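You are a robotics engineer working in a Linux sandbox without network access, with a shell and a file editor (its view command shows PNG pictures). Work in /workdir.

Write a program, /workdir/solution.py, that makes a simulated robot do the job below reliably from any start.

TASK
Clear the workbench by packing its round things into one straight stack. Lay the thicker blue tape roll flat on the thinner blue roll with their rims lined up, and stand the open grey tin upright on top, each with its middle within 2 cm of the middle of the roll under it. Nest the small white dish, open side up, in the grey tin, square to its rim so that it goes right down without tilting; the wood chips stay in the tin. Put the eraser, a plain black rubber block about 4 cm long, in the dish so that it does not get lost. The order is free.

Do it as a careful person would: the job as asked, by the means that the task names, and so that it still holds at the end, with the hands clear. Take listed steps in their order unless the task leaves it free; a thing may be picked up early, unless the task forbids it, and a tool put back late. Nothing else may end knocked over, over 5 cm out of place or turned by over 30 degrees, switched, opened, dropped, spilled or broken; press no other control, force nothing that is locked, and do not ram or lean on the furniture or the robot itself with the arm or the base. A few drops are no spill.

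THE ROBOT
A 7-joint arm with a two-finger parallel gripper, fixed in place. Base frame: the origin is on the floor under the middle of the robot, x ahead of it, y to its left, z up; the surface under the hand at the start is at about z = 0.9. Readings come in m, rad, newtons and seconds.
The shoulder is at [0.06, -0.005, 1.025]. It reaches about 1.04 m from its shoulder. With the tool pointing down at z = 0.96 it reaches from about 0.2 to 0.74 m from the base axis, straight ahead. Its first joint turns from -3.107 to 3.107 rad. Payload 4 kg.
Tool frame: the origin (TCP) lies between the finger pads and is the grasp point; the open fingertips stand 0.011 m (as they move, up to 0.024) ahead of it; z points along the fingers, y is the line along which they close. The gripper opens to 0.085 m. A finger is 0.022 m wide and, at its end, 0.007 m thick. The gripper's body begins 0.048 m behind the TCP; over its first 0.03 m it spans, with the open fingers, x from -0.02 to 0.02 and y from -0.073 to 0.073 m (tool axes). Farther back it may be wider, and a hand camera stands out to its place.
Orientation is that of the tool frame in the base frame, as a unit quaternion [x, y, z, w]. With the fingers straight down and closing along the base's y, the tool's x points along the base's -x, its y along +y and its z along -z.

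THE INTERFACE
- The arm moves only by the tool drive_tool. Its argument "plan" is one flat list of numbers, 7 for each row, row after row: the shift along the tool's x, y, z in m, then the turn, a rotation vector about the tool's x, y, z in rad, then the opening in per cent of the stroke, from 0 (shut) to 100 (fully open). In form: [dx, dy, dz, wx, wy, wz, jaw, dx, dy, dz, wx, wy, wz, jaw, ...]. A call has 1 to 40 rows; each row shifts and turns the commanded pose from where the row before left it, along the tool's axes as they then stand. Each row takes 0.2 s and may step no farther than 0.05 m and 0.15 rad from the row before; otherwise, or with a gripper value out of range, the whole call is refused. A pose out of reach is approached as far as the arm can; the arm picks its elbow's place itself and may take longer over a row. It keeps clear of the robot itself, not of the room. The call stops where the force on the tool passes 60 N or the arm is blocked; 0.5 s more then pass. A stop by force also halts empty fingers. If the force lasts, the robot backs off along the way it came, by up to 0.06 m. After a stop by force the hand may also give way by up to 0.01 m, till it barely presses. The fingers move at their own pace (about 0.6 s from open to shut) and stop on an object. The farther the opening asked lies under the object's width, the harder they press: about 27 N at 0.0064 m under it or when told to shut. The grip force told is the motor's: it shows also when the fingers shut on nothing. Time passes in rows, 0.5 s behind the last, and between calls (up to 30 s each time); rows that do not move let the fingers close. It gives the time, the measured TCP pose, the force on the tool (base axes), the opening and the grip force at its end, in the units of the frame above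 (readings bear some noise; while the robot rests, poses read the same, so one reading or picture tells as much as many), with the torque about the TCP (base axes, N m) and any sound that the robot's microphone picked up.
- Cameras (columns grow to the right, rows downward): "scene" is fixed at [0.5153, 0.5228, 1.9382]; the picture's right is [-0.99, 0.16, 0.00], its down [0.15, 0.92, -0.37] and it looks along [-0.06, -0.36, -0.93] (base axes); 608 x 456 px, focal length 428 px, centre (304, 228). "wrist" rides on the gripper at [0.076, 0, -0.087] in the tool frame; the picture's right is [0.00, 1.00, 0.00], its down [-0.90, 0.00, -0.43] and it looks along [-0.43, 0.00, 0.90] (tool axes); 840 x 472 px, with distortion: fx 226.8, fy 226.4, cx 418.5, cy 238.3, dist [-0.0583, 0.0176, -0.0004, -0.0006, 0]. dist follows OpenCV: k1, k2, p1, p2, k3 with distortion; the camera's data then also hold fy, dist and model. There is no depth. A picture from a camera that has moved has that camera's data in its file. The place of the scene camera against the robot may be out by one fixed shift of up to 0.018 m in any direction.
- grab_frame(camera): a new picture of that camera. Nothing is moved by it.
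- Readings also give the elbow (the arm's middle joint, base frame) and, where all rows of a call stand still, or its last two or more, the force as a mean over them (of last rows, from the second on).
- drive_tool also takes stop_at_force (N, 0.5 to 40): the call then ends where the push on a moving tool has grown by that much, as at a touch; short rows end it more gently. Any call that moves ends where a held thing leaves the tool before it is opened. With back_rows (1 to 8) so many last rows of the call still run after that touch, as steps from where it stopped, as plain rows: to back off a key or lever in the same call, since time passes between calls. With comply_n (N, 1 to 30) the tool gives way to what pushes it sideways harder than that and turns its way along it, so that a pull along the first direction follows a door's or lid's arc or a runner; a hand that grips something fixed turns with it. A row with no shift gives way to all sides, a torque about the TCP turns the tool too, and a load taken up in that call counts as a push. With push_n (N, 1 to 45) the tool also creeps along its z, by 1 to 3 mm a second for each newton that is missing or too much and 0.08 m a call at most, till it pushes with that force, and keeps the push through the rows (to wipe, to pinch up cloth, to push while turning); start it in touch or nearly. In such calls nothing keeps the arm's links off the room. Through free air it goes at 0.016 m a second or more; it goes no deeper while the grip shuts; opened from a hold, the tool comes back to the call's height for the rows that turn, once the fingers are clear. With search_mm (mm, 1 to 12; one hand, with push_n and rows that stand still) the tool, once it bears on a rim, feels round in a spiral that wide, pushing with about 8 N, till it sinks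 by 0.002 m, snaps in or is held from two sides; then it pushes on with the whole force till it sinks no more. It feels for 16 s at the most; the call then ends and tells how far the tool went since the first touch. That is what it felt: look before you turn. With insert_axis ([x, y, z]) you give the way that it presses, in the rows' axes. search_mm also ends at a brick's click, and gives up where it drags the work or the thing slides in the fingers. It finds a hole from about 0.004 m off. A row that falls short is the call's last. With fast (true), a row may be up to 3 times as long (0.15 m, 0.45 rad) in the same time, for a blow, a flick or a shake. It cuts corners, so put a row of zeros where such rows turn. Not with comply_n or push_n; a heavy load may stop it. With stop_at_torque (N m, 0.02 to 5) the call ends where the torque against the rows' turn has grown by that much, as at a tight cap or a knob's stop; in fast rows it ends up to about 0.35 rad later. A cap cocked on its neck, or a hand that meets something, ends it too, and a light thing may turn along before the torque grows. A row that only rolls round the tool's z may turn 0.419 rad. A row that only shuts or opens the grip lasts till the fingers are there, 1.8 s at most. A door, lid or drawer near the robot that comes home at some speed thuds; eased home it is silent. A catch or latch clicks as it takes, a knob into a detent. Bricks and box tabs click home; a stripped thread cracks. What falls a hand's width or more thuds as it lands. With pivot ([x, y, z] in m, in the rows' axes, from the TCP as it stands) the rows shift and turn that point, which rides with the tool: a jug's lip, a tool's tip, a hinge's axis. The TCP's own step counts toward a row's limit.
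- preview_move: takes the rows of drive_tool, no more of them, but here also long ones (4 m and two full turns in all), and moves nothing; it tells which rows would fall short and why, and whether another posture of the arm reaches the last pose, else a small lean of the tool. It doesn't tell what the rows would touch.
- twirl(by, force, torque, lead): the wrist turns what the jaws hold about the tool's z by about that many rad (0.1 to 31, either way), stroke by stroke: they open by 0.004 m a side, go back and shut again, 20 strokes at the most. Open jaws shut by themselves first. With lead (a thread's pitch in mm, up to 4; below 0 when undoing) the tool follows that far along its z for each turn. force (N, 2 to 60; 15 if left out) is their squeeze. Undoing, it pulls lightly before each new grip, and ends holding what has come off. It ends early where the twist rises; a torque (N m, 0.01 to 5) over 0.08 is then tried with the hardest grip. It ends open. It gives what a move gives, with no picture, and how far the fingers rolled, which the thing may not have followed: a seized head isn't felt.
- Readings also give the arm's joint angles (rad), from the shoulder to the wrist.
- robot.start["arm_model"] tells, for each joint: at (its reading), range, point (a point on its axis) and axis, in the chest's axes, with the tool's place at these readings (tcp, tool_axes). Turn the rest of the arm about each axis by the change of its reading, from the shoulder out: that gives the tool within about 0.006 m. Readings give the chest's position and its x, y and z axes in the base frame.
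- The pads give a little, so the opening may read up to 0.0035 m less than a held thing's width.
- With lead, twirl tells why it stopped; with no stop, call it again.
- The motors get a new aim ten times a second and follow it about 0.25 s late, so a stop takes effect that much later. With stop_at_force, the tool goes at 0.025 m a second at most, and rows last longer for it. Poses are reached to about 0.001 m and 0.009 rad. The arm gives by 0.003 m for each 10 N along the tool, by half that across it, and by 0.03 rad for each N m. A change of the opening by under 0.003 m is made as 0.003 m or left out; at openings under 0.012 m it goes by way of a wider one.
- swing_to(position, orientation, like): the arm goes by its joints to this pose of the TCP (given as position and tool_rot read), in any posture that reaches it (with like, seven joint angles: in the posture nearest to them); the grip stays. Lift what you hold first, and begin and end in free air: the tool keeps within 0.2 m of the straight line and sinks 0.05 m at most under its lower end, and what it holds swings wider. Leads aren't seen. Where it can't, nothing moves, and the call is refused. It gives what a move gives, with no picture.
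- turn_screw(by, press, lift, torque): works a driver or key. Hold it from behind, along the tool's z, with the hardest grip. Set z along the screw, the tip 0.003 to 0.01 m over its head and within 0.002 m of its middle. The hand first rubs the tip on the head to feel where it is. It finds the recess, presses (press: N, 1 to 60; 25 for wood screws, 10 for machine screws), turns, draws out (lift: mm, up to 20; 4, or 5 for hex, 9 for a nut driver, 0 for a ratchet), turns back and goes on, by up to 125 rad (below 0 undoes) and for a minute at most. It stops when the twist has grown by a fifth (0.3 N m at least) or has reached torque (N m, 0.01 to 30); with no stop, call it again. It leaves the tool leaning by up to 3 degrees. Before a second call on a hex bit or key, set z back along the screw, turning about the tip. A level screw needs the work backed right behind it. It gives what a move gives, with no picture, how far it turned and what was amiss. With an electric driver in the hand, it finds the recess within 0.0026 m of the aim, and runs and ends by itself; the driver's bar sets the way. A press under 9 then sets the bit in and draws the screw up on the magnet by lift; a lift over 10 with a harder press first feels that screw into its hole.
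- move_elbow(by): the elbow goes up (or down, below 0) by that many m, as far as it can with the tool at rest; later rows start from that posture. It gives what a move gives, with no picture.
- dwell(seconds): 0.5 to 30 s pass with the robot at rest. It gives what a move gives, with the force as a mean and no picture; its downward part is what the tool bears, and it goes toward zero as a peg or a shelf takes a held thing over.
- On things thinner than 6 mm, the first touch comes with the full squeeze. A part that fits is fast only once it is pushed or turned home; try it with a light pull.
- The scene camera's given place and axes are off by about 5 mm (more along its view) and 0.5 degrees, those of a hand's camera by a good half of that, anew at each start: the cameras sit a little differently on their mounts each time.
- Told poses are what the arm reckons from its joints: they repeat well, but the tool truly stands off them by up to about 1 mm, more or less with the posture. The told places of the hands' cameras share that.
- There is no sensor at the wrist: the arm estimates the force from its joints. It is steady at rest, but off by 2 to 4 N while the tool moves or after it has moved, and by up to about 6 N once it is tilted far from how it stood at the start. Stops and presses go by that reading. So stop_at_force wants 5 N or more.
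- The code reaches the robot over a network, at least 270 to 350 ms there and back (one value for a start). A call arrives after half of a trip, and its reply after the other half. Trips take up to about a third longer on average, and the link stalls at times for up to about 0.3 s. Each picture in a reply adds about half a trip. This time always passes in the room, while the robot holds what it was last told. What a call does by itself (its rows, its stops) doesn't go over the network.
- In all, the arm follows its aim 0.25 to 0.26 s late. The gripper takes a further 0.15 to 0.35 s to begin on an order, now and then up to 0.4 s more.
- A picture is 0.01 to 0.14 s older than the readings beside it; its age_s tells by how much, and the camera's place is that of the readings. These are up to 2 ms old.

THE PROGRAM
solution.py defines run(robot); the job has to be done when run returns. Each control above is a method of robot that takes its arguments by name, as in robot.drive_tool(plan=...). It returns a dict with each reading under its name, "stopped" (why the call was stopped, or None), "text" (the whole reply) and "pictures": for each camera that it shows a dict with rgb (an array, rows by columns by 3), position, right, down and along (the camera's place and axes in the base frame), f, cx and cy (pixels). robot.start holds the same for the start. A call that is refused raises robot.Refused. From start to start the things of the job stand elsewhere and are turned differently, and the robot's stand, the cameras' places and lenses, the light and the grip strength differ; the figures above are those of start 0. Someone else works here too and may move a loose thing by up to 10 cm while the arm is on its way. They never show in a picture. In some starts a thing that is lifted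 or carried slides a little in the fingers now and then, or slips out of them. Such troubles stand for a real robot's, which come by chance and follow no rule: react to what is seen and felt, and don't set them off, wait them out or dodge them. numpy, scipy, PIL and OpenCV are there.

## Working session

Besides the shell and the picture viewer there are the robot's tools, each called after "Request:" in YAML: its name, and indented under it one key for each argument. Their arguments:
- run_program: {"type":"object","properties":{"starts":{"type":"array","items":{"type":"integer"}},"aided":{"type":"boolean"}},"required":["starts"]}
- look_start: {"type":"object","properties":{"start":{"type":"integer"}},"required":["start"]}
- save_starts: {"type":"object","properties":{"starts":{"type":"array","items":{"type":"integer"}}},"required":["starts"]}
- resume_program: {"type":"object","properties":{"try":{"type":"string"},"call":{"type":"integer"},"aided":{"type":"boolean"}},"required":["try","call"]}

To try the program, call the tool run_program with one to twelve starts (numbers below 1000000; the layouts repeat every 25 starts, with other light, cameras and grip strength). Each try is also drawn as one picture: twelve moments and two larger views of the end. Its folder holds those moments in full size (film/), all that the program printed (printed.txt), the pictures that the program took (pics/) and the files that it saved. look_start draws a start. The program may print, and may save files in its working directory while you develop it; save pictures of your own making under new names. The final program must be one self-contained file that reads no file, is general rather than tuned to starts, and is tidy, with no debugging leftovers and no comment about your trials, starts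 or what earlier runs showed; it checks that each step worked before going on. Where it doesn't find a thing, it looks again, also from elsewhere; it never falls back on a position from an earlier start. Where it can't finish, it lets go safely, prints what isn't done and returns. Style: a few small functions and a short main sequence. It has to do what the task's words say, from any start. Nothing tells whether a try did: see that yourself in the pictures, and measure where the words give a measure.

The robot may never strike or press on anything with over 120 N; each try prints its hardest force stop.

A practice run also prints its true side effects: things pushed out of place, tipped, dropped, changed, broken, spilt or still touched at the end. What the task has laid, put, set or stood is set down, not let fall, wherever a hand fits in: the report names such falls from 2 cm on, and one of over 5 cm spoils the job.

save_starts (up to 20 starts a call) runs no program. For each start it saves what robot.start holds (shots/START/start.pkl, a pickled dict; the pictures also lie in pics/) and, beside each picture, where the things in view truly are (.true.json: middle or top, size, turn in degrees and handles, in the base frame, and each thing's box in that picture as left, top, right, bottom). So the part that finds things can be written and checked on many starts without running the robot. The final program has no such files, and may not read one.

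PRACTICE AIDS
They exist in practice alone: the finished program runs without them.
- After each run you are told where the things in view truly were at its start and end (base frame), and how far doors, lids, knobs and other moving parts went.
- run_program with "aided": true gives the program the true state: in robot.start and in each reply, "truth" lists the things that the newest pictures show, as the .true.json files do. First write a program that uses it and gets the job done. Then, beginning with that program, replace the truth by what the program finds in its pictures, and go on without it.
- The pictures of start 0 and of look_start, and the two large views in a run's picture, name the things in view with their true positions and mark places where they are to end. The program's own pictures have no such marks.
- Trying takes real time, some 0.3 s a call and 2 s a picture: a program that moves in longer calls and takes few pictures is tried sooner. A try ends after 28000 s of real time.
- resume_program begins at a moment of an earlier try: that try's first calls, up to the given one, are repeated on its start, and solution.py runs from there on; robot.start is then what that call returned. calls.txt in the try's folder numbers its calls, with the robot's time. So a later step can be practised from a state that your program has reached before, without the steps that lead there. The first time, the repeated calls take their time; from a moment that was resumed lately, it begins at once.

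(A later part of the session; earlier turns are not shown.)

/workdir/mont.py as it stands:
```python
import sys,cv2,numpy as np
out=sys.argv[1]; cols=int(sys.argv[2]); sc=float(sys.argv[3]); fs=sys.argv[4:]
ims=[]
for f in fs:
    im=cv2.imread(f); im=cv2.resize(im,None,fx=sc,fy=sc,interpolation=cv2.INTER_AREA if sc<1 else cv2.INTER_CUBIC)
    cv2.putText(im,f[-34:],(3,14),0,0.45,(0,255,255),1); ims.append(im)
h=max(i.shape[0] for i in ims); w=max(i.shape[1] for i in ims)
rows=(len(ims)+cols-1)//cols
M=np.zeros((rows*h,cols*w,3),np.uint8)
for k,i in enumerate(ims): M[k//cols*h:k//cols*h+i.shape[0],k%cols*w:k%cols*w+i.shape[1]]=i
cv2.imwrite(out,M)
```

View /workdir/v/a.png

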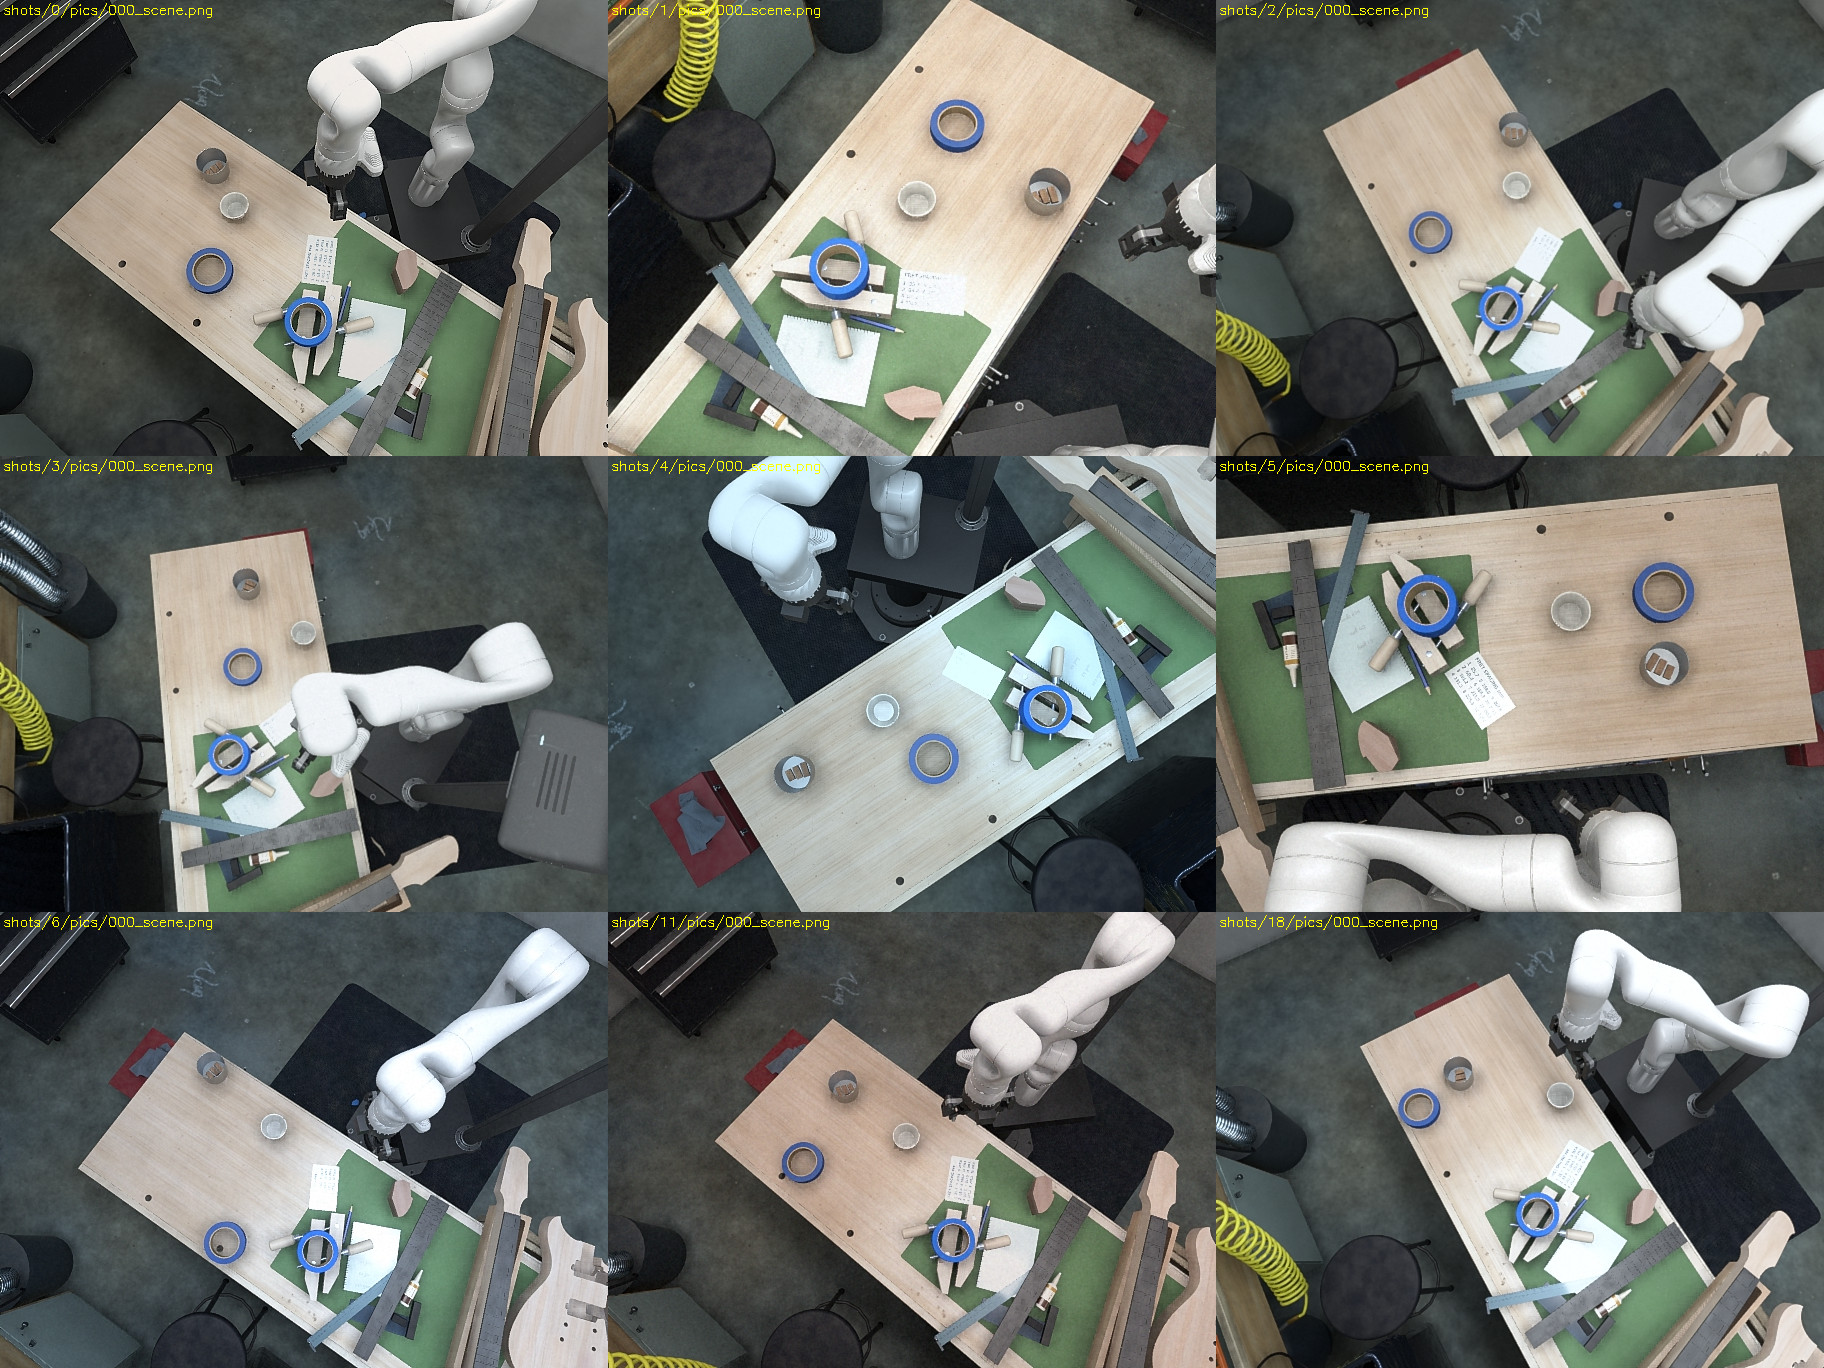

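View /workdir/v/b.png

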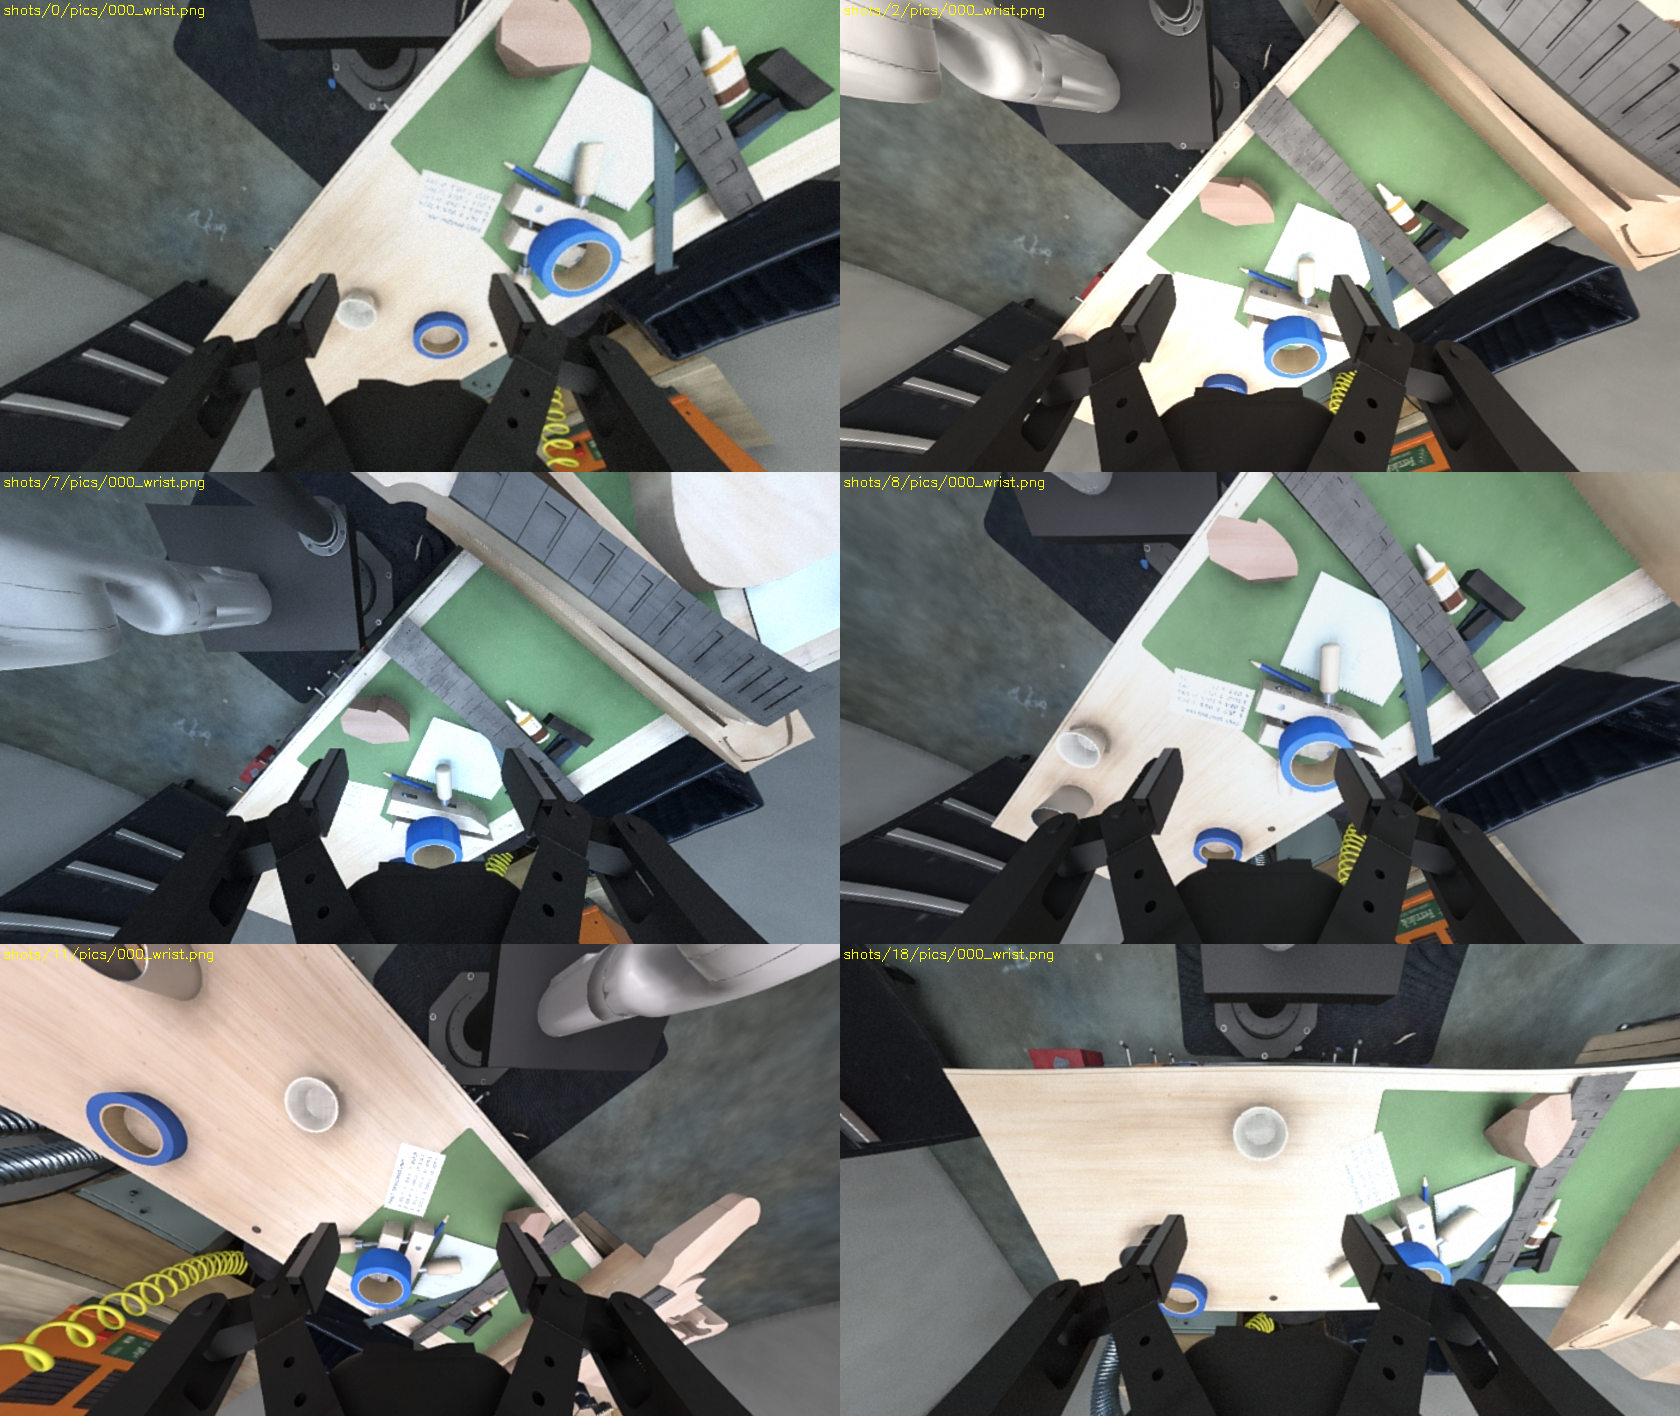

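```bash
cd /workdir; python3 - <<'E'
import pickle,numpy as np
from scipy.spatial.transform import Rotation as Ro
np.set_printoptions(precision=4,suppress=True)
for i in range(0,40,2):
    s=pickle.load(open(f'shots/{i}/start.pkl','rb'))
    w=s['pictures']['wrist'];R=Ro.from_quat(s['tool_rot']).as_matrix()
    print(i,R.T@(w['position']-s['position']),R.T@w['along'],R.T@w['right'],w['f'],w['cx'],w['cy'],w['dist'],w['rgb'].shape,s['pictures']['scene']['rgb'].shape,s['joint angles'])
E
cat > solution.py <<'E'
import numpy as np, pickle
from scipy.spatial.transform import Rotation as Ro

def hand(az, tilt, roll=0.0):
    R = Ro.from_euler('z', az) * Ro.from_euler('y', -tilt) * Ro.from_euler('x', np.pi) * Ro.from_euler('z', roll)
    return R.as_matrix()

class Arm:
    def __init__(s, robot):
        s.r = robot; s.last = robot.start
        s.p = np.array(s.last['position']); s.R = Ro.from_quat(s.last['tool_rot']).as_matrix(); s.jaw = 100
    def go(s, p, R=None, jaw=None, step=0.04, **kw):
        R = s.R if R is None else R
        if jaw is not None: s.jaw = jaw
        p = np.array(p, float)
        w = Ro.from_matrix(s.R.T @ R).as_rotvec()
        n = int(max(1, np.ceil(np.linalg.norm(p - s.p) / step), np.ceil(np.linalg.norm(w) / 0.14)))
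        rows = []; Rk = s.R
        for k in range(n):
            rows += list(Rk.T @ (p - s.p) / n) + list(w / n) + [s.jaw]
            Rk = Rk @ Ro.from_rotvec(w / n).as_matrix()
        s.last = s.r.drive_tool(plan=[float(x) for x in rows], **kw)
        s.p, s.R = p, R
        print('want', p.round(4), s.last['text'], list(s.last.get('pictures', {})))
        return s.last

def run(robot):
    a = Arm(robot)
    T = {t['name']: t for t in robot.start['truth']}
    print(robot.start.keys())
    r = robot.swing_to(position=[0.45, 0.1, 1.15], orientation=list(Ro.from_matrix(hand(0.2, 0.3)).as_quat()))
    print(r['text'])
    a.p = np.array(r['position']); a.R = Ro.from_quat(r['tool_rot']).as_matrix()
    for n in ['scrap tin', 'white oil dish', 'masking tape', 'blue masking tape roll', 'black eraser']:
        c = np.array(T[n]['centre']); top = T[n]['foot_top_z'][1]
        az = np.arctan2(c[1], c[0] - 0.06); u = np.array([np.cos(az), np.sin(az), 0])
        a.go([a.p[0], a.p[1], 1.1])
        a.go(np.array([c[0], c[1], 1.1]) - 0.06 * u, hand(az, 0.45))
        a.go(np.array([c[0], c[1], top + 0.05]) - 0.04 * u, hand(az, 0.45))
        robot.grab_frame(camera='wrist')
        a.go(np.array([c[0], c[1], top + 0.05]) - 0.12 * u, hand(az, 0.9))
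        robot.grab_frame(camera='wrist')
    robot.grab_frame(camera='scene')
E
```

```text
0 [ 0.076   0.0011 -0.0872] [-0.4295 -0.0009  0.9031] [-0.0019  1.      0.0001] 226.8 418.5 238.3 [-0.0583  0.0176 -0.0004 -0.0006  0.    ] (472, 840, 3) (456, 608, 3) [0.012, 0.166, -0.501, 1.363, 0.08, 1.634, 2.641]
2 [ 0.0771 -0.0002 -0.0874] [-0.4296  0.0003  0.903 ] [0.0021 1.     0.0006] 226.8 418.5 238.3 [-0.0583  0.0176 -0.0004 -0.0006  0.    ] (472, 840, 3) (456, 608, 3) [1.075, 0.073, -0.007, 1.447, 0.0, 1.623, 2.059]
4 [ 0.0761  0.0008 -0.0875] [-0.4312 -0.0001  0.9023] [-0.0001  1.      0.0001] 226.8 418.5 238.3 [-0.0583  0.0176 -0.0004 -0.0006  0.    ] (472, 840, 3) (456, 608, 3) [0.037, 0.016, 0.3, 1.344, -0.005, 1.782, -2.88]
6 [ 0.0762  0.0009 -0.0872] [-0.4301  0.0002  0.9027] [0.0009 1.     0.0002] 226.8 418.5 238.3 [-0.0583  0.0176 -0.0004 -0.0006  0.    ] (472, 840, 3) (456, 608, 3) [0.309, 0.028, -0.206, 1.494, 0.009, 1.621, 2.625]
8 [ 0.076   0.0005 -0.0874] [-0.4295  0.0019  0.9031] [-0.0001  1.     -0.0023] 226.8 418.5 238.3 [-0.0583  0.0176 -0.0004 -0.0006  0.    ] (472, 840, 3) (456, 608, 3) [0.764, 0.244, 0.003, 1.239, 0.0, 1.658, 2.381]
10 [ 0.0766  0.0006 -0.0872] [-0.4301 -0.0012  0.9028] [-0.002   1.      0.0003] 226.8 418.5 238.3 [-0.0583  0.0176 -0.0004 -0.0006  0.    ] (472, 840, 3) (456, 608, 3) [0.864, 0.093, 0.044, 1.121, -0.003, 1.93, 2.32]
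12 [ 0.0756  0.0005 -0.0873] [-0.43   -0.0007  0.9029] [-0.0017  1.      0.    ] 226.8 418.5 238.3 [-0.0583  0.0176 -0.0004 -0.0006  0.    ] (472, 840, 3) (456, 608, 3) [-2.258, -0.522, -1.196, 1.421, -0.511, 1.885, -2.199]
14 [ 0.0768 -0.0009 -0.0874] [-0.4307  0.001   0.9025] [ 0.0003  1.     -0.0009] 226.8 418.5 238.3 [-0.0583  0.0176 -0.0004 -0.0006  0.    ] (472, 840, 3) (456, 608, 3) [0.674, 0.253, -0.021, 1.1, 0.005, 1.789, 2.449]
16 [ 0.0763  0.0009 -0.0872] [-0.4304 -0.0014  0.9027] [0.0004 1.     0.0017] 226.8 418.5 238.3 [-0.0583  0.0176 -0.0004 -0.0006  0.    ] (472, 840, 3) (456, 608, 3) [1.141, 0.084, 0.101, 1.26, -0.009, 1.796, 2.1]
18 [ 0.0758 -0.0005 -0.0874] [-0.4289  0.0003  0.9033] [ 0.0001  1.     -0.0003] 226.8 418.5 238.3 [-0.0583  0.0176 -0.0004 -0.0006  0.    ] (472, 840, 3) (456, 608, 3) [-2.072, -0.461, -1.264, 1.492, -0.449, 1.777, -2.398]
20 [ 0.0762 -0.0007 -0.0874] [-0.4284 -0.0014  0.9037] [0.0002 1.     0.0015] 226.8 418.5 238.3 [-0.0583  0.0176 -0.0004 -0.0006  0.    ] (472, 840, 3) (456, 608, 3) [0.36, 0.033, -0.239, 1.491, 0.009, 1.618, 2.545]
22 [ 0.0765 -0.0005 -0.0876] [-0.4304 -0.0005  0.9027] [-0.0011  1.      0.    ] 226.8 418.5 238.3 [-0.0583  0.0176 -0.0004 -0.0006  0.    ] (472, 840, 3) (456, 608, 3) [0.656, 0.248, -0.026, 1.133, 0.007, 1.761, 2.461]
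24 [ 0.076   0.0004 -0.0872] [-0.4311  0.0022  0.9024] [ 0.0018  1.     -0.0015] 226.8 418.5 238.3 [-0.0583  0.0176 -0.0004 -0.0006  0.    ] (472, 840, 3) (456, 608, 3) [1.883, -0.431, 1.255, 1.545, 0.414, 1.724, 2.552]
26 [ 0.0763  0.0007 -0.0873] [-0.4293  0.0002  0.9032] [-0.0009  1.     -0.0006] 226.8 418.5 238.3 [-0.0583  0.0176 -0.0004 -0.0006  0.    ] (472, 840, 3) (456, 608, 3) [0.883, 0.051, -0.003, 1.47, 0.0, 1.621, 2.255]
28 [ 0.0761 -0.0009 -0.0874] [-0.4299  0.0003  0.9029] [-0.0001  1.     -0.0004] 226.8 418.5 238.3 [-0.0583  0.0176 -0.0004 -0.0006  0.    ] (472, 840, 3) (456, 608, 3) [0.986, 0.243, 0.11, 1.042, -0.028, 1.857, 2.253]
30 [ 0.0765 -0.0009 -0.0872] [-0.4298 -0.0012  0.9029] [-0.0003  1.      0.0013] 226.8 418.5 238.3 [-0.0583  0.0176 -0.0004 -0.0006  0.    ] (472, 840, 3) (456, 608, 3) [0.443, 0.251, -0.204, 1.124, 0.051, 1.77, 2.51]
32 [ 0.0763  0.0005 -0.0874] [-0.4302 -0.0004  0.9027] [0.0012 1.     0.0009] 226.8 418.5 238.3 [-0.0583  0.0176 -0.0004 -0.0006  0.    ] (472, 840, 3) (456, 608, 3) [1.065, 0.077, 0.058, 1.292, -0.005, 1.773, 2.135]
34 [ 0.0762  0.0005 -0.0872] [-0.4305 -0.0008  0.9025] [-0.0013  1.      0.0003] 226.8 418.5 238.3 [-0.0583  0.0176 -0.0004 -0.0006  0.    ] (472, 840, 3) (456, 608, 3) [0.593, 0.038, 0.016, 1.34, -0.002, 1.765, 2.566]
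36 [ 0.0759 -0.0004 -0.0873] [-0.4312 -0.0015  0.9023] [-0.0018  1.      0.0007] 226.8 418.5 238.3 [-0.0583  0.0176 -0.0004 -0.0006  0.    ] (472, 840, 3) (456, 608, 3) [-0.054, 0.042, 0.483, 1.244, -0.021, 1.861, -2.609]
38 [ 0.0763  0.0008 -0.0874] [-0.4311 -0.0005  0.9023] [0.0003 1.     0.0007] 226.8 418.5 238.3 [-0.0583  0.0176 -0.0004 -0.0006  0.    ] (472, 840, 3) (456, 608, 3) [-0.009, 0.281, -0.632, 1.147, 0.168, 1.763, 2.573]
```

Request:
run_program:
  starts: [0]
  aided: true

```text
start 0: the program ran to its end; ended at 55 s after 32 calls; force stops 0; side effects: none; picture: runs/003_start0/film.png
truly, at the start (base frame, m): blue masking tape roll middle [0.48, 0.37, 0.971], turned -45.0 degrees; masking tape middle [0.699, 0.198, 0.912], turned 42.0 degrees; scrap tin middle [0.664, -0.084, 0.93], turned -63.0 degrees; white oil dish middle [0.62, 0.04, 0.918], turned 40.0 degrees; black eraser middle [0.303, 0.592, 0.914], turned -39.0 degrees; fret spacing card middle [0.425, 0.21, 0.902], turned -107.0 degrees; blue pencil middle [0.381, 0.32, 0.906], turned -117.0 degrees; mahogany offcut middle [0.228, 0.281, 0.933], turned -90.0 degrees; wooden handscrew clamp middle [0.438, 0.387, 0.925], turned -108.0 degrees; inner handscrew handle middle [0.38, 0.39, 0.927], turned to -0.0 degrees (shut 0.0, open 360.0); outer handscrew handle middle [0.553, 0.333, 0.926], turned to -0.0 degrees (shut 0.0, open 360.0); handscrew jaw middle [0.49, 0.386, 0.925], turned to -0.0 degrees (shut -12.0, open 38.0); spiral notepad middle [0.336, 0.428, 0.905], turned -111.0 degrees; loose ebony fretboard middle [0.268, 0.483, 0.912], turned -132.0 degrees; wood chip middle [0.648, -0.092, 0.908], turned -63.0 degrees; wood chip middle [0.664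, -0.084, 0.908], turned -59.0 degrees
truly, at the end (base frame, m): blue masking tape roll middle [0.48, 0.37, 0.971], turned -45.0 degrees; masking tape middle [0.699, 0.198, 0.912], turned 42.0 degrees; scrap tin middle [0.664, -0.084, 0.93], turned -63.0 degrees; white oil dish middle [0.62, 0.04, 0.918], turned 40.0 degrees; black eraser middle [0.303, 0.592, 0.914], turned -39.0 degrees; loose ebony fretboard middle [0.268, 0.483, 0.912], turned -132.0 degrees; green bench mat middle [0.247, 0.483, 0.901], turned -45.0 degrees; small glue bottle middle [0.246, 0.52, 0.911], turned -133.0 degrees; spiral notepad middle [0.336, 0.428, 0.905], turned -111.0 degrees; try square middle [0.338, 0.561, 0.911], turned -28.0 degrees; inner handscrew handle middle [0.38, 0.39, 0.927], turned to -0.0 degrees (shut 0.0, open 360.0); steel hook rule middle [0.41, 0.545, 0.907], turned -155.0 degrees; mahogany offcut middle [0.228, 0.281, 0.933], turned -90.0 degrees; wooden handscrew clamp middle [0.438, 0.387, 0.925], turned -108.0 degrees; blue pencil middle [0.381, 0.32, 0.906], turned -117.0 degrees; guitar neck middle [0.041, 0.516, 0.976], turned 63.0 degrees
truly, parts that move: inner handscrew handle turns from 0 (shut) to 360 (open) degrees: -0 at the start, -0 to -0 on the way, -0 at the end; outer handscrew handle turns from 0 (shut) to 360 (open) degrees: -0 at the start, -0 to -0 on the way, -0 at the end; handscrew jaw turns from -12 (shut) to 38 (open) degrees: -0 at the start, -0 to -0 on the way, -0 at the end
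]
chest position: [0.0001, 0.0, 1.0249]
chest axes: [[1.0, 0.0, 0.0], [0.0, 1.0, 0.0], [0.0, 0.0, 1.0]] []
want [0.39   0.2907 1.045 ] time_s: 44.7
position: [0.3923, 0.2905, 1.0459]
tool_rot: [0.842, 0.316, 0.41, -0.152]
contact_force: [1.3, -0.6, 3.5]
ft_torque: [-0.43, 0.36, 0.23]
gripper_width: 0.0853
grasp_force: 0.1
joint angles: [0.956, -0.101, 0.218, 2.388, -0.529, -0.065, 0.532]
elbow: [0.041, -0.0372, 1.444]
joints allow a turn about the tool's z of: [4.538, -4.363]
chest position: [0.0001, 0.0, 1.0249]
chest axes: [[1.0, 0.0, 0.0], [0.0, 1.0, 0.0], [0.0, 0.0, 1.0]] []
want [0.39   0.2907 1.1   ] time_s: 46.7
position: [0.3919, 0.2901, 1.1002]
tool_rot: [0.842, 0.316, 0.41, -0.153]
contact_force: [2.1, -0.8, 0.8]
ft_torque: [-0.3, 0.28, 0.27]
gripper_width: 0.0853
grasp_force: 0.1
joint angles: [0.372, -0.195, -0.276, 2.241, -0.457, 0.202, 0.456]
elbow: [-0.0162, -0.0359, 1.4368]
joints allow a turn about the tool's z of: [2.967, -4.363]
chest position: [0.0001, 0.0, 1.0249]
chest axes: [[1.0, 0.0, 0.0], [0.0, 1.0, 0.0], [0.0, 0.0, 1.0]] []
want [0.2802 0.5365 1.1   ] time_s: 49.0
position: [0.2829, 0.5373, 1.1]
tool_rot: [0.811, 0.542, 0.187, -0.12]
contact_force: [-0.3, 0.0, 2.6]
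ft_torque: [-0.32, 0.04, 0.07]
gripper_width: 0.0853
grasp_force: 0.1
joint angles: [0.635, 0.457, -0.876, 1.36, 0.508, 1.061, -0.361]
elbow: [0.2098, 0.1009, 1.4051]
joints allow a turn about the tool's z of: [2.967, -3.84]
chest position: [0.0001, 0.0, 1.0249]
chest axes: [[1.0, 0.0, 0.0], [0.0, 1.0, 0.0], [0.0, 0.0, 1.0]] []
want [0.2878 0.555  0.97  ] time_s: 50.6
position: [0.2912, 0.556, 0.97]
tool_rot: [0.811, 0.541, 0.187, -0.122]
contact_force: [-1.3, 0.4, 1.9]
ft_torque: [-0.25, -0.06, 0.07]
gripper_width: 0.0853
grasp_force: 0.1
joint angles: [0.723, 0.583, -0.726, 1.58, 0.658, 0.73, -0.513]
elbow: [0.2361, 0.146, 1.3778]
joints allow a turn about the tool's z of: [3.84, -3.84]
chest position: [0.0001, 0.0, 1.0249]
chest axes: [[1.0, 0.0, 0.0], [0.0, 1.0, 0.0], [0.0, 0.0, 1.0]] []
want [0.2574 0.481  0.97  ] time_s: 54.0
position: [0.2603, 0.4822, 0.9704]
tool_rot: [0.747, 0.501, 0.364, -0.242]
contact_force: [-0.2, -0.4, 0.0]
ft_torque: [-0.18, 0.04, 0.12]
gripper_width: 0.0853
grasp_force: 0.0
joint angles: [1.386, 0.276, 0.26, 2.325, 0.213, -0.367, -0.223]
elbow: [0.087, 0.1129, 1.4289]
joints allow a turn about the tool's z of: [4.887, -1.571]
chest position: [0.0001, 0.0, 1.0249]
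chest axes: [[1.0, 0.0, -0.0001], [0.0, 1.0, 0.0], [0.0001, 0.0, 1.0]] []
```

```bash
cd /workdir; ls runs/003_start0 runs/003_start0/pics; head -40 runs/003_start0/printed.txt; cat runs/003_start0/calls.txt | cut -c1-150 | head -20; python3 mont.py v/a.png 2 1 $(ls runs/003_start0/pics/*wrist.png | tail -10 | head -6);  python3 mont.py v/b.png 2 1 $(ls runs/003_start0/pics/*wrist.png | tail -4)
```

```text
runs/003_start0:
calls.txt
film
film.png
pics
printed.txt
solution.py

runs/003_start0/pics:
000_scene.json
000_scene.png
000_wrist.json
000_wrist.png
007_wrist.json
007_wrist.png
009_wrist.json
009_wrist.png
014_wrist.json
014_wrist.png
016_wrist.json
016_wrist.png
021_wrist.json
021_wrist.png
024_wrist.json
024_wrist.png
029_wrist.json
029_wrist.png
031_wrist.json
031_wrist.png
036_wrist.json
036_wrist.png
039_wrist.json
039_wrist.png
040_scene.json
040_scene.png
dict_keys(['stopped', 'text', 'time_s', 'position', 'tool_rot', 'contact_force', 'ft_torque', 'gripper_width', 'grasp_force', 'joint angles', 'elbow', 'chest position', 'chest axes', 'truth', 'pictures', 'arm_model'])
time_s: 8.6
position: [0.4493, 0.0999, 1.1497]
tool_rot: [0.984, 0.101, 0.147, -0.015]
contact_force: [1.2, 1.2, 0.6]
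ft_torque: [-0.21, 0.11, 0.09]
gripper_width: 0.0853
grasp_force: 0.0
joint angles: [0.122, -0.002, -0.138, 1.573, 0.017, 1.276, -0.058]
elbow: [0.059, -0.0061, 1.4459]
chest position: [0.0001, 0.0, 1.0249]
chest axes: [[1.0, 0.0, 0.0], [0.0, 1.0, 0.0], [0.0, 0.0, 1.0]]
want [0.4493 0.0999 1.1   ] time_s: 9.8
position: [0.4502, 0.1002, 1.0997]
tool_rot: [0.984, 0.102, 0.146, -0.014]
contact_force: [1.0, -0.7, 2.9]
ft_torque: [0.02, 0.13, 0.13]
gripper_width: 0.0853
grasp_force: 0.1
joint angles: [0.12, 0.01, -0.141, 1.719, 0.021, 1.117, -0.063]
elbow: [0.0638, -0.005, 1.4461]
joints allow a turn about the tool's z of: [2.967, -2.967]
chest position: [0.0001, 0.0, 1.0249]
chest axes: [[1.0, 0.0, 0.0], [0.0, 1.0, 0.0], [0.0, 0.0, 1.0]] []
want [ 0.6046 -0.0757  1.1   ] time_s: 12.6
position: [0.6047, -0.0755, 1.1013]
tool_rot: [0.972, -0.069, 0.225, 0.016]
contact_force: [-0.3, -1.2, 1.1]
ft_torque: [0.15, -0.15, 0.11]
gripper_width: 0.0853
grasp_force: 0.1
joint angles: [-0.098, 0.248, 0.056, 1.494, -0.021, 0.942, 0.014]
elbow: [0.1629, -0.0152, 1.4329]
joints allow a turn about the tool's z of: [3.316, -3.84]
chest position: [0.0001, 0.0, 1.0249]
chest axes: [[1.0, 0.0, 0.0], [0.0, 1.0, 0.0], [0.0, 0.0, 1.0]] []
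want [ 0.6244 -0.0785  1.01  ] time_s: 14.7
position: [0.6243, -0.0792, 1.0099]
tool_rot: [0.972, -0.069, 0.225, 0.015]
contact_force: [1.3, -0.3, 1.7]
1 8.6 s swing_to
2 9.8 s drive_tool
3 12.6 s drive_tool
4 14.7 s drive_tool
5 15.0 s grab_frame
6 17.1 s drive_tool
7 17.4 s grab_frame
8 19.1 s drive_tool
9 20.7 s drive_tool
10 22.1 s drive_tool
11 22.4 s grab_frame
12 24.5 s drive_tool
13 24.8 s grab_frame
14 27.1 s drive_tool
15 29.9 s drive_tool
16 31.5 s drive_tool
17 31.8 s grab_frame
18 34.6 s drive_tool
19 34.9 s grab_frame
20 36.8 s drive_tool
```

View /workdir/v/a.png

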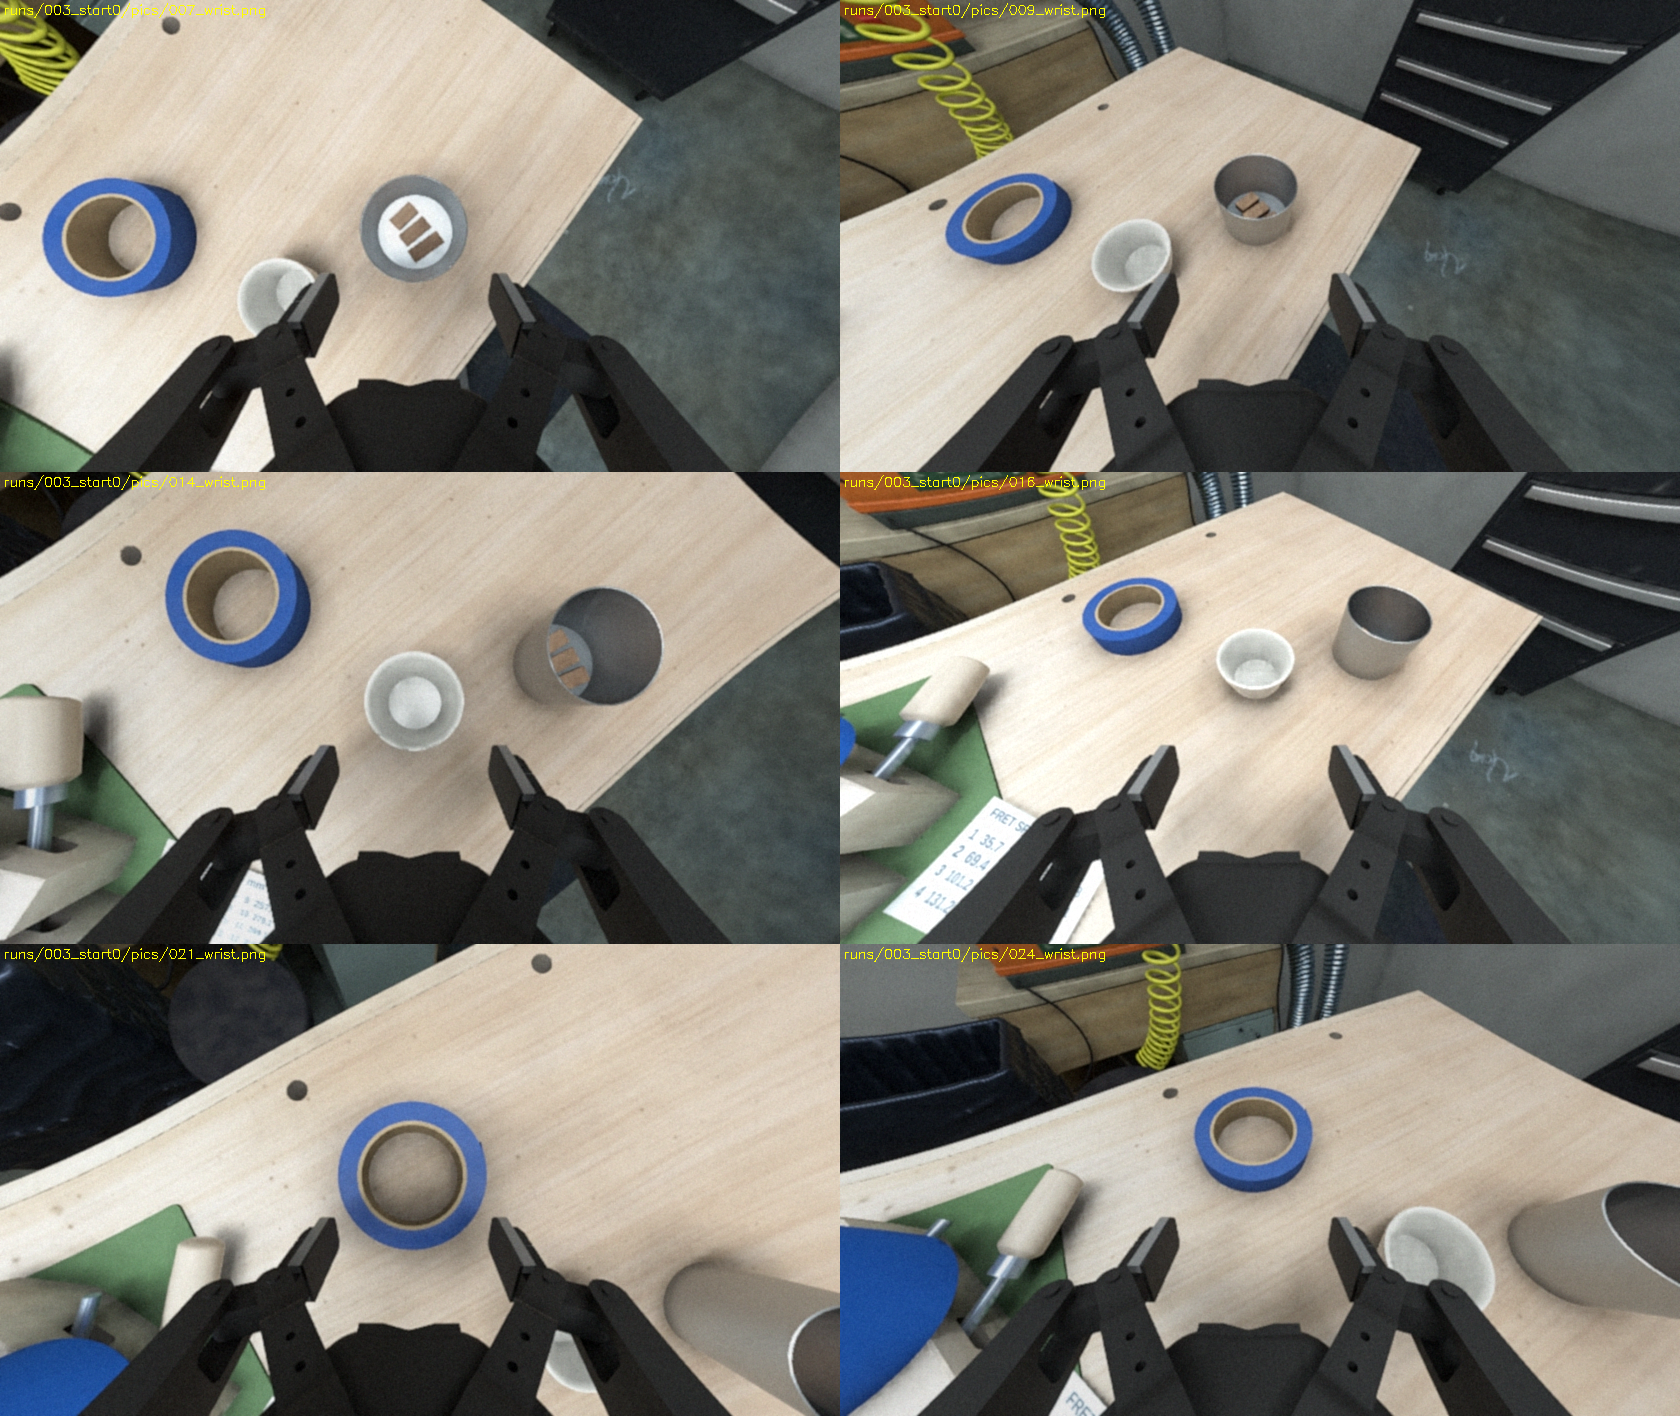

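View /workdir/v/b.png

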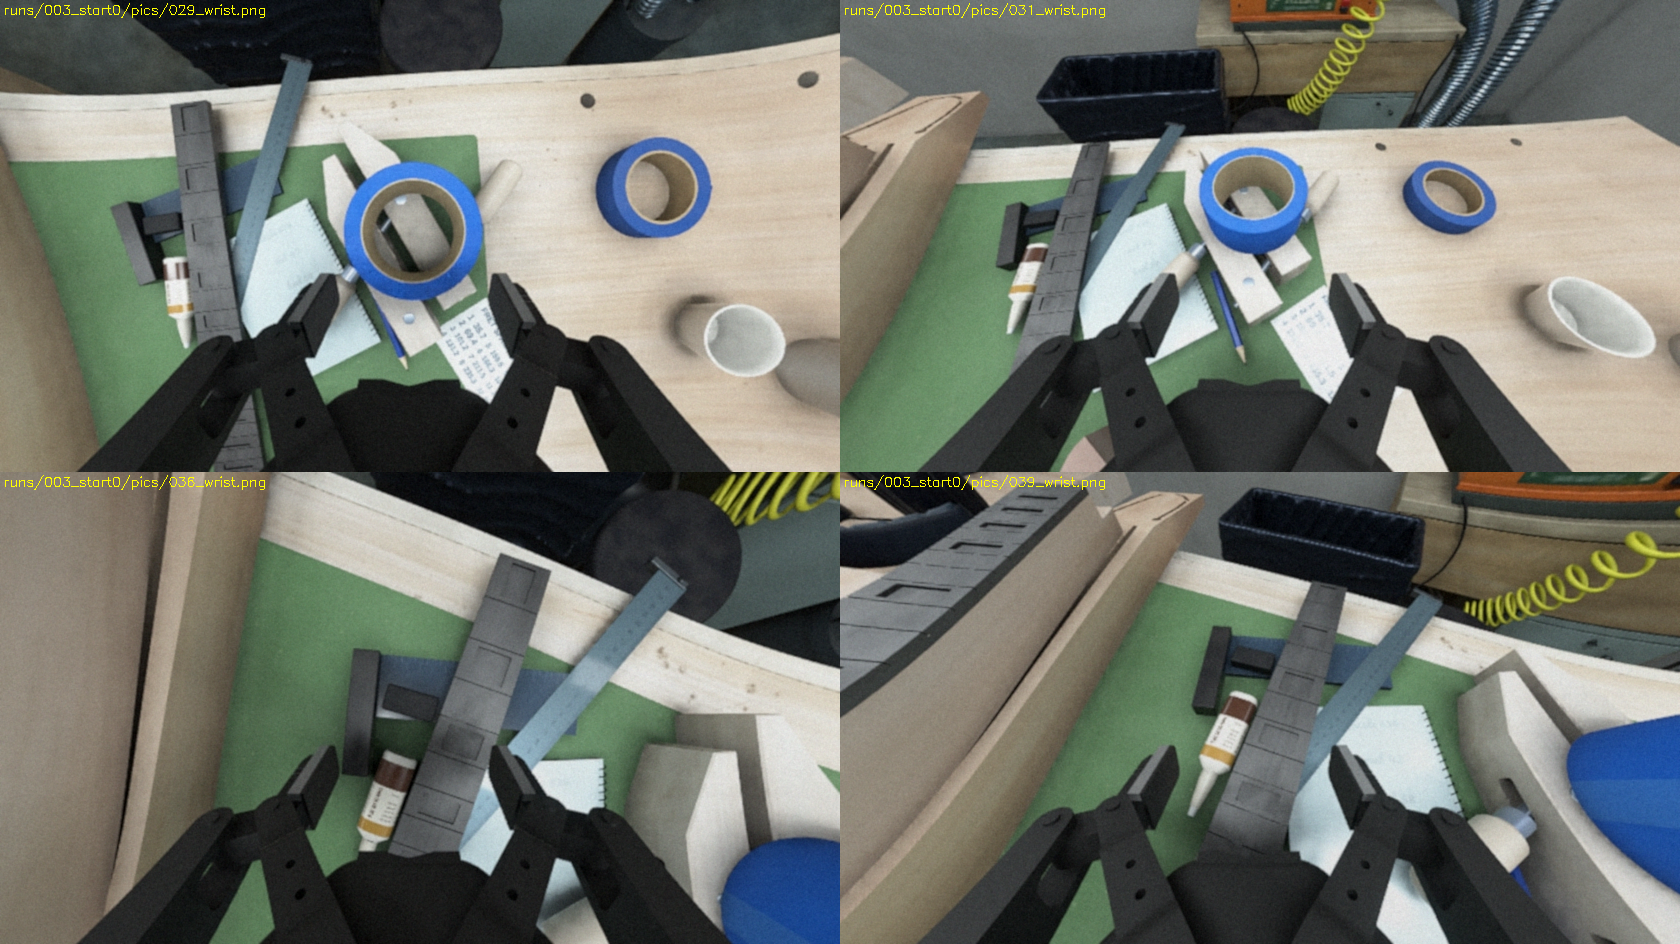

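```bash
cd /workdir; cat > dv.py <<'E'
import json,cv2,numpy as np
np.set_printoptions(precision=4,suppress=True,linewidth=160)
def load(f):
    f=f.replace('.png','').replace('.json','')
    p=json.load(open(f+'.json')); p['rgb']=cv2.imread(f+'.png')[...,::-1].copy()
    for k in('position','right','down','along'): p[k]=np.array(p[k],float)
    return p
def proj(p,P):
    d=np.asarray(P)-p['position']; z=d@p['along']; x=d@p['right']/z; y=d@p['down']/z
    k=p.get('dist',[0]*5); r2=x*x+y*y; g=1+k[0]*r2+k[1]*r2*r2
    xd=x*g+2*k[2]*x*y+k[3]*(r2+2*x*x); yd=y*g+k[2]*(r2+2*y*y)+2*k[3]*x*y
    return np.stack([xd*p['f']+p['cx'],yd*p.get('fy',p['f'])+p['cy']],-1)
def top(p,c,z,half,res):
    a=np.arange(-half,half+1e-9,res)
    X,Y=np.meshgrid(c[0]+a,c[1]-a)
    uv=proj(p,np.stack([X,Y,np.full_like(X,z)],-1)).astype(np.float32)
    return cv2.remap(p['rgb'],uv[...,0],uv[...,1],cv2.INTER_CUBIC)
def ticks(im,half,res,step=0.01):
    im=im.copy();n=im.shape[0]
    for t in np.arange(-int(half/step),int(half/step)+1)*step:
        k=int(round((t+half)/res)); m=int(round(half/res))
        cv2.line(im,(k,m-4),(k,m+4),(255,0,0),1);cv2.line(im,(m-4,k),(m+4,k),(255,0,0),1)
    return im
E
python3 - <<'E'
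from dv import *
d='runs/003_start0/pics/'
L=[('007',(0.664,-0.084),0.96),('014',(0.62,0.04),0.937),('021',(0.699,0.198),0.925),('029',(0.48,0.37),0.995),('036',(0.303,0.592),0.92),('039',(0.303,0.592),0.92)]
ims=[]
for n,c,z in L:
    im=top(load(d+n+'_wrist'),c,z,0.06,0.0002)
    if z==0.92: im=(255*(im/255.)**0.6).astype(np.uint8)
    ims.append(ticks(im,0.06,0.0002))
cv2.imwrite('v/a.png',np.vstack([np.hstack(ims[:3]),np.hstack(ims[3:])])[...,::-1])
E
```

```text
(no output)
```

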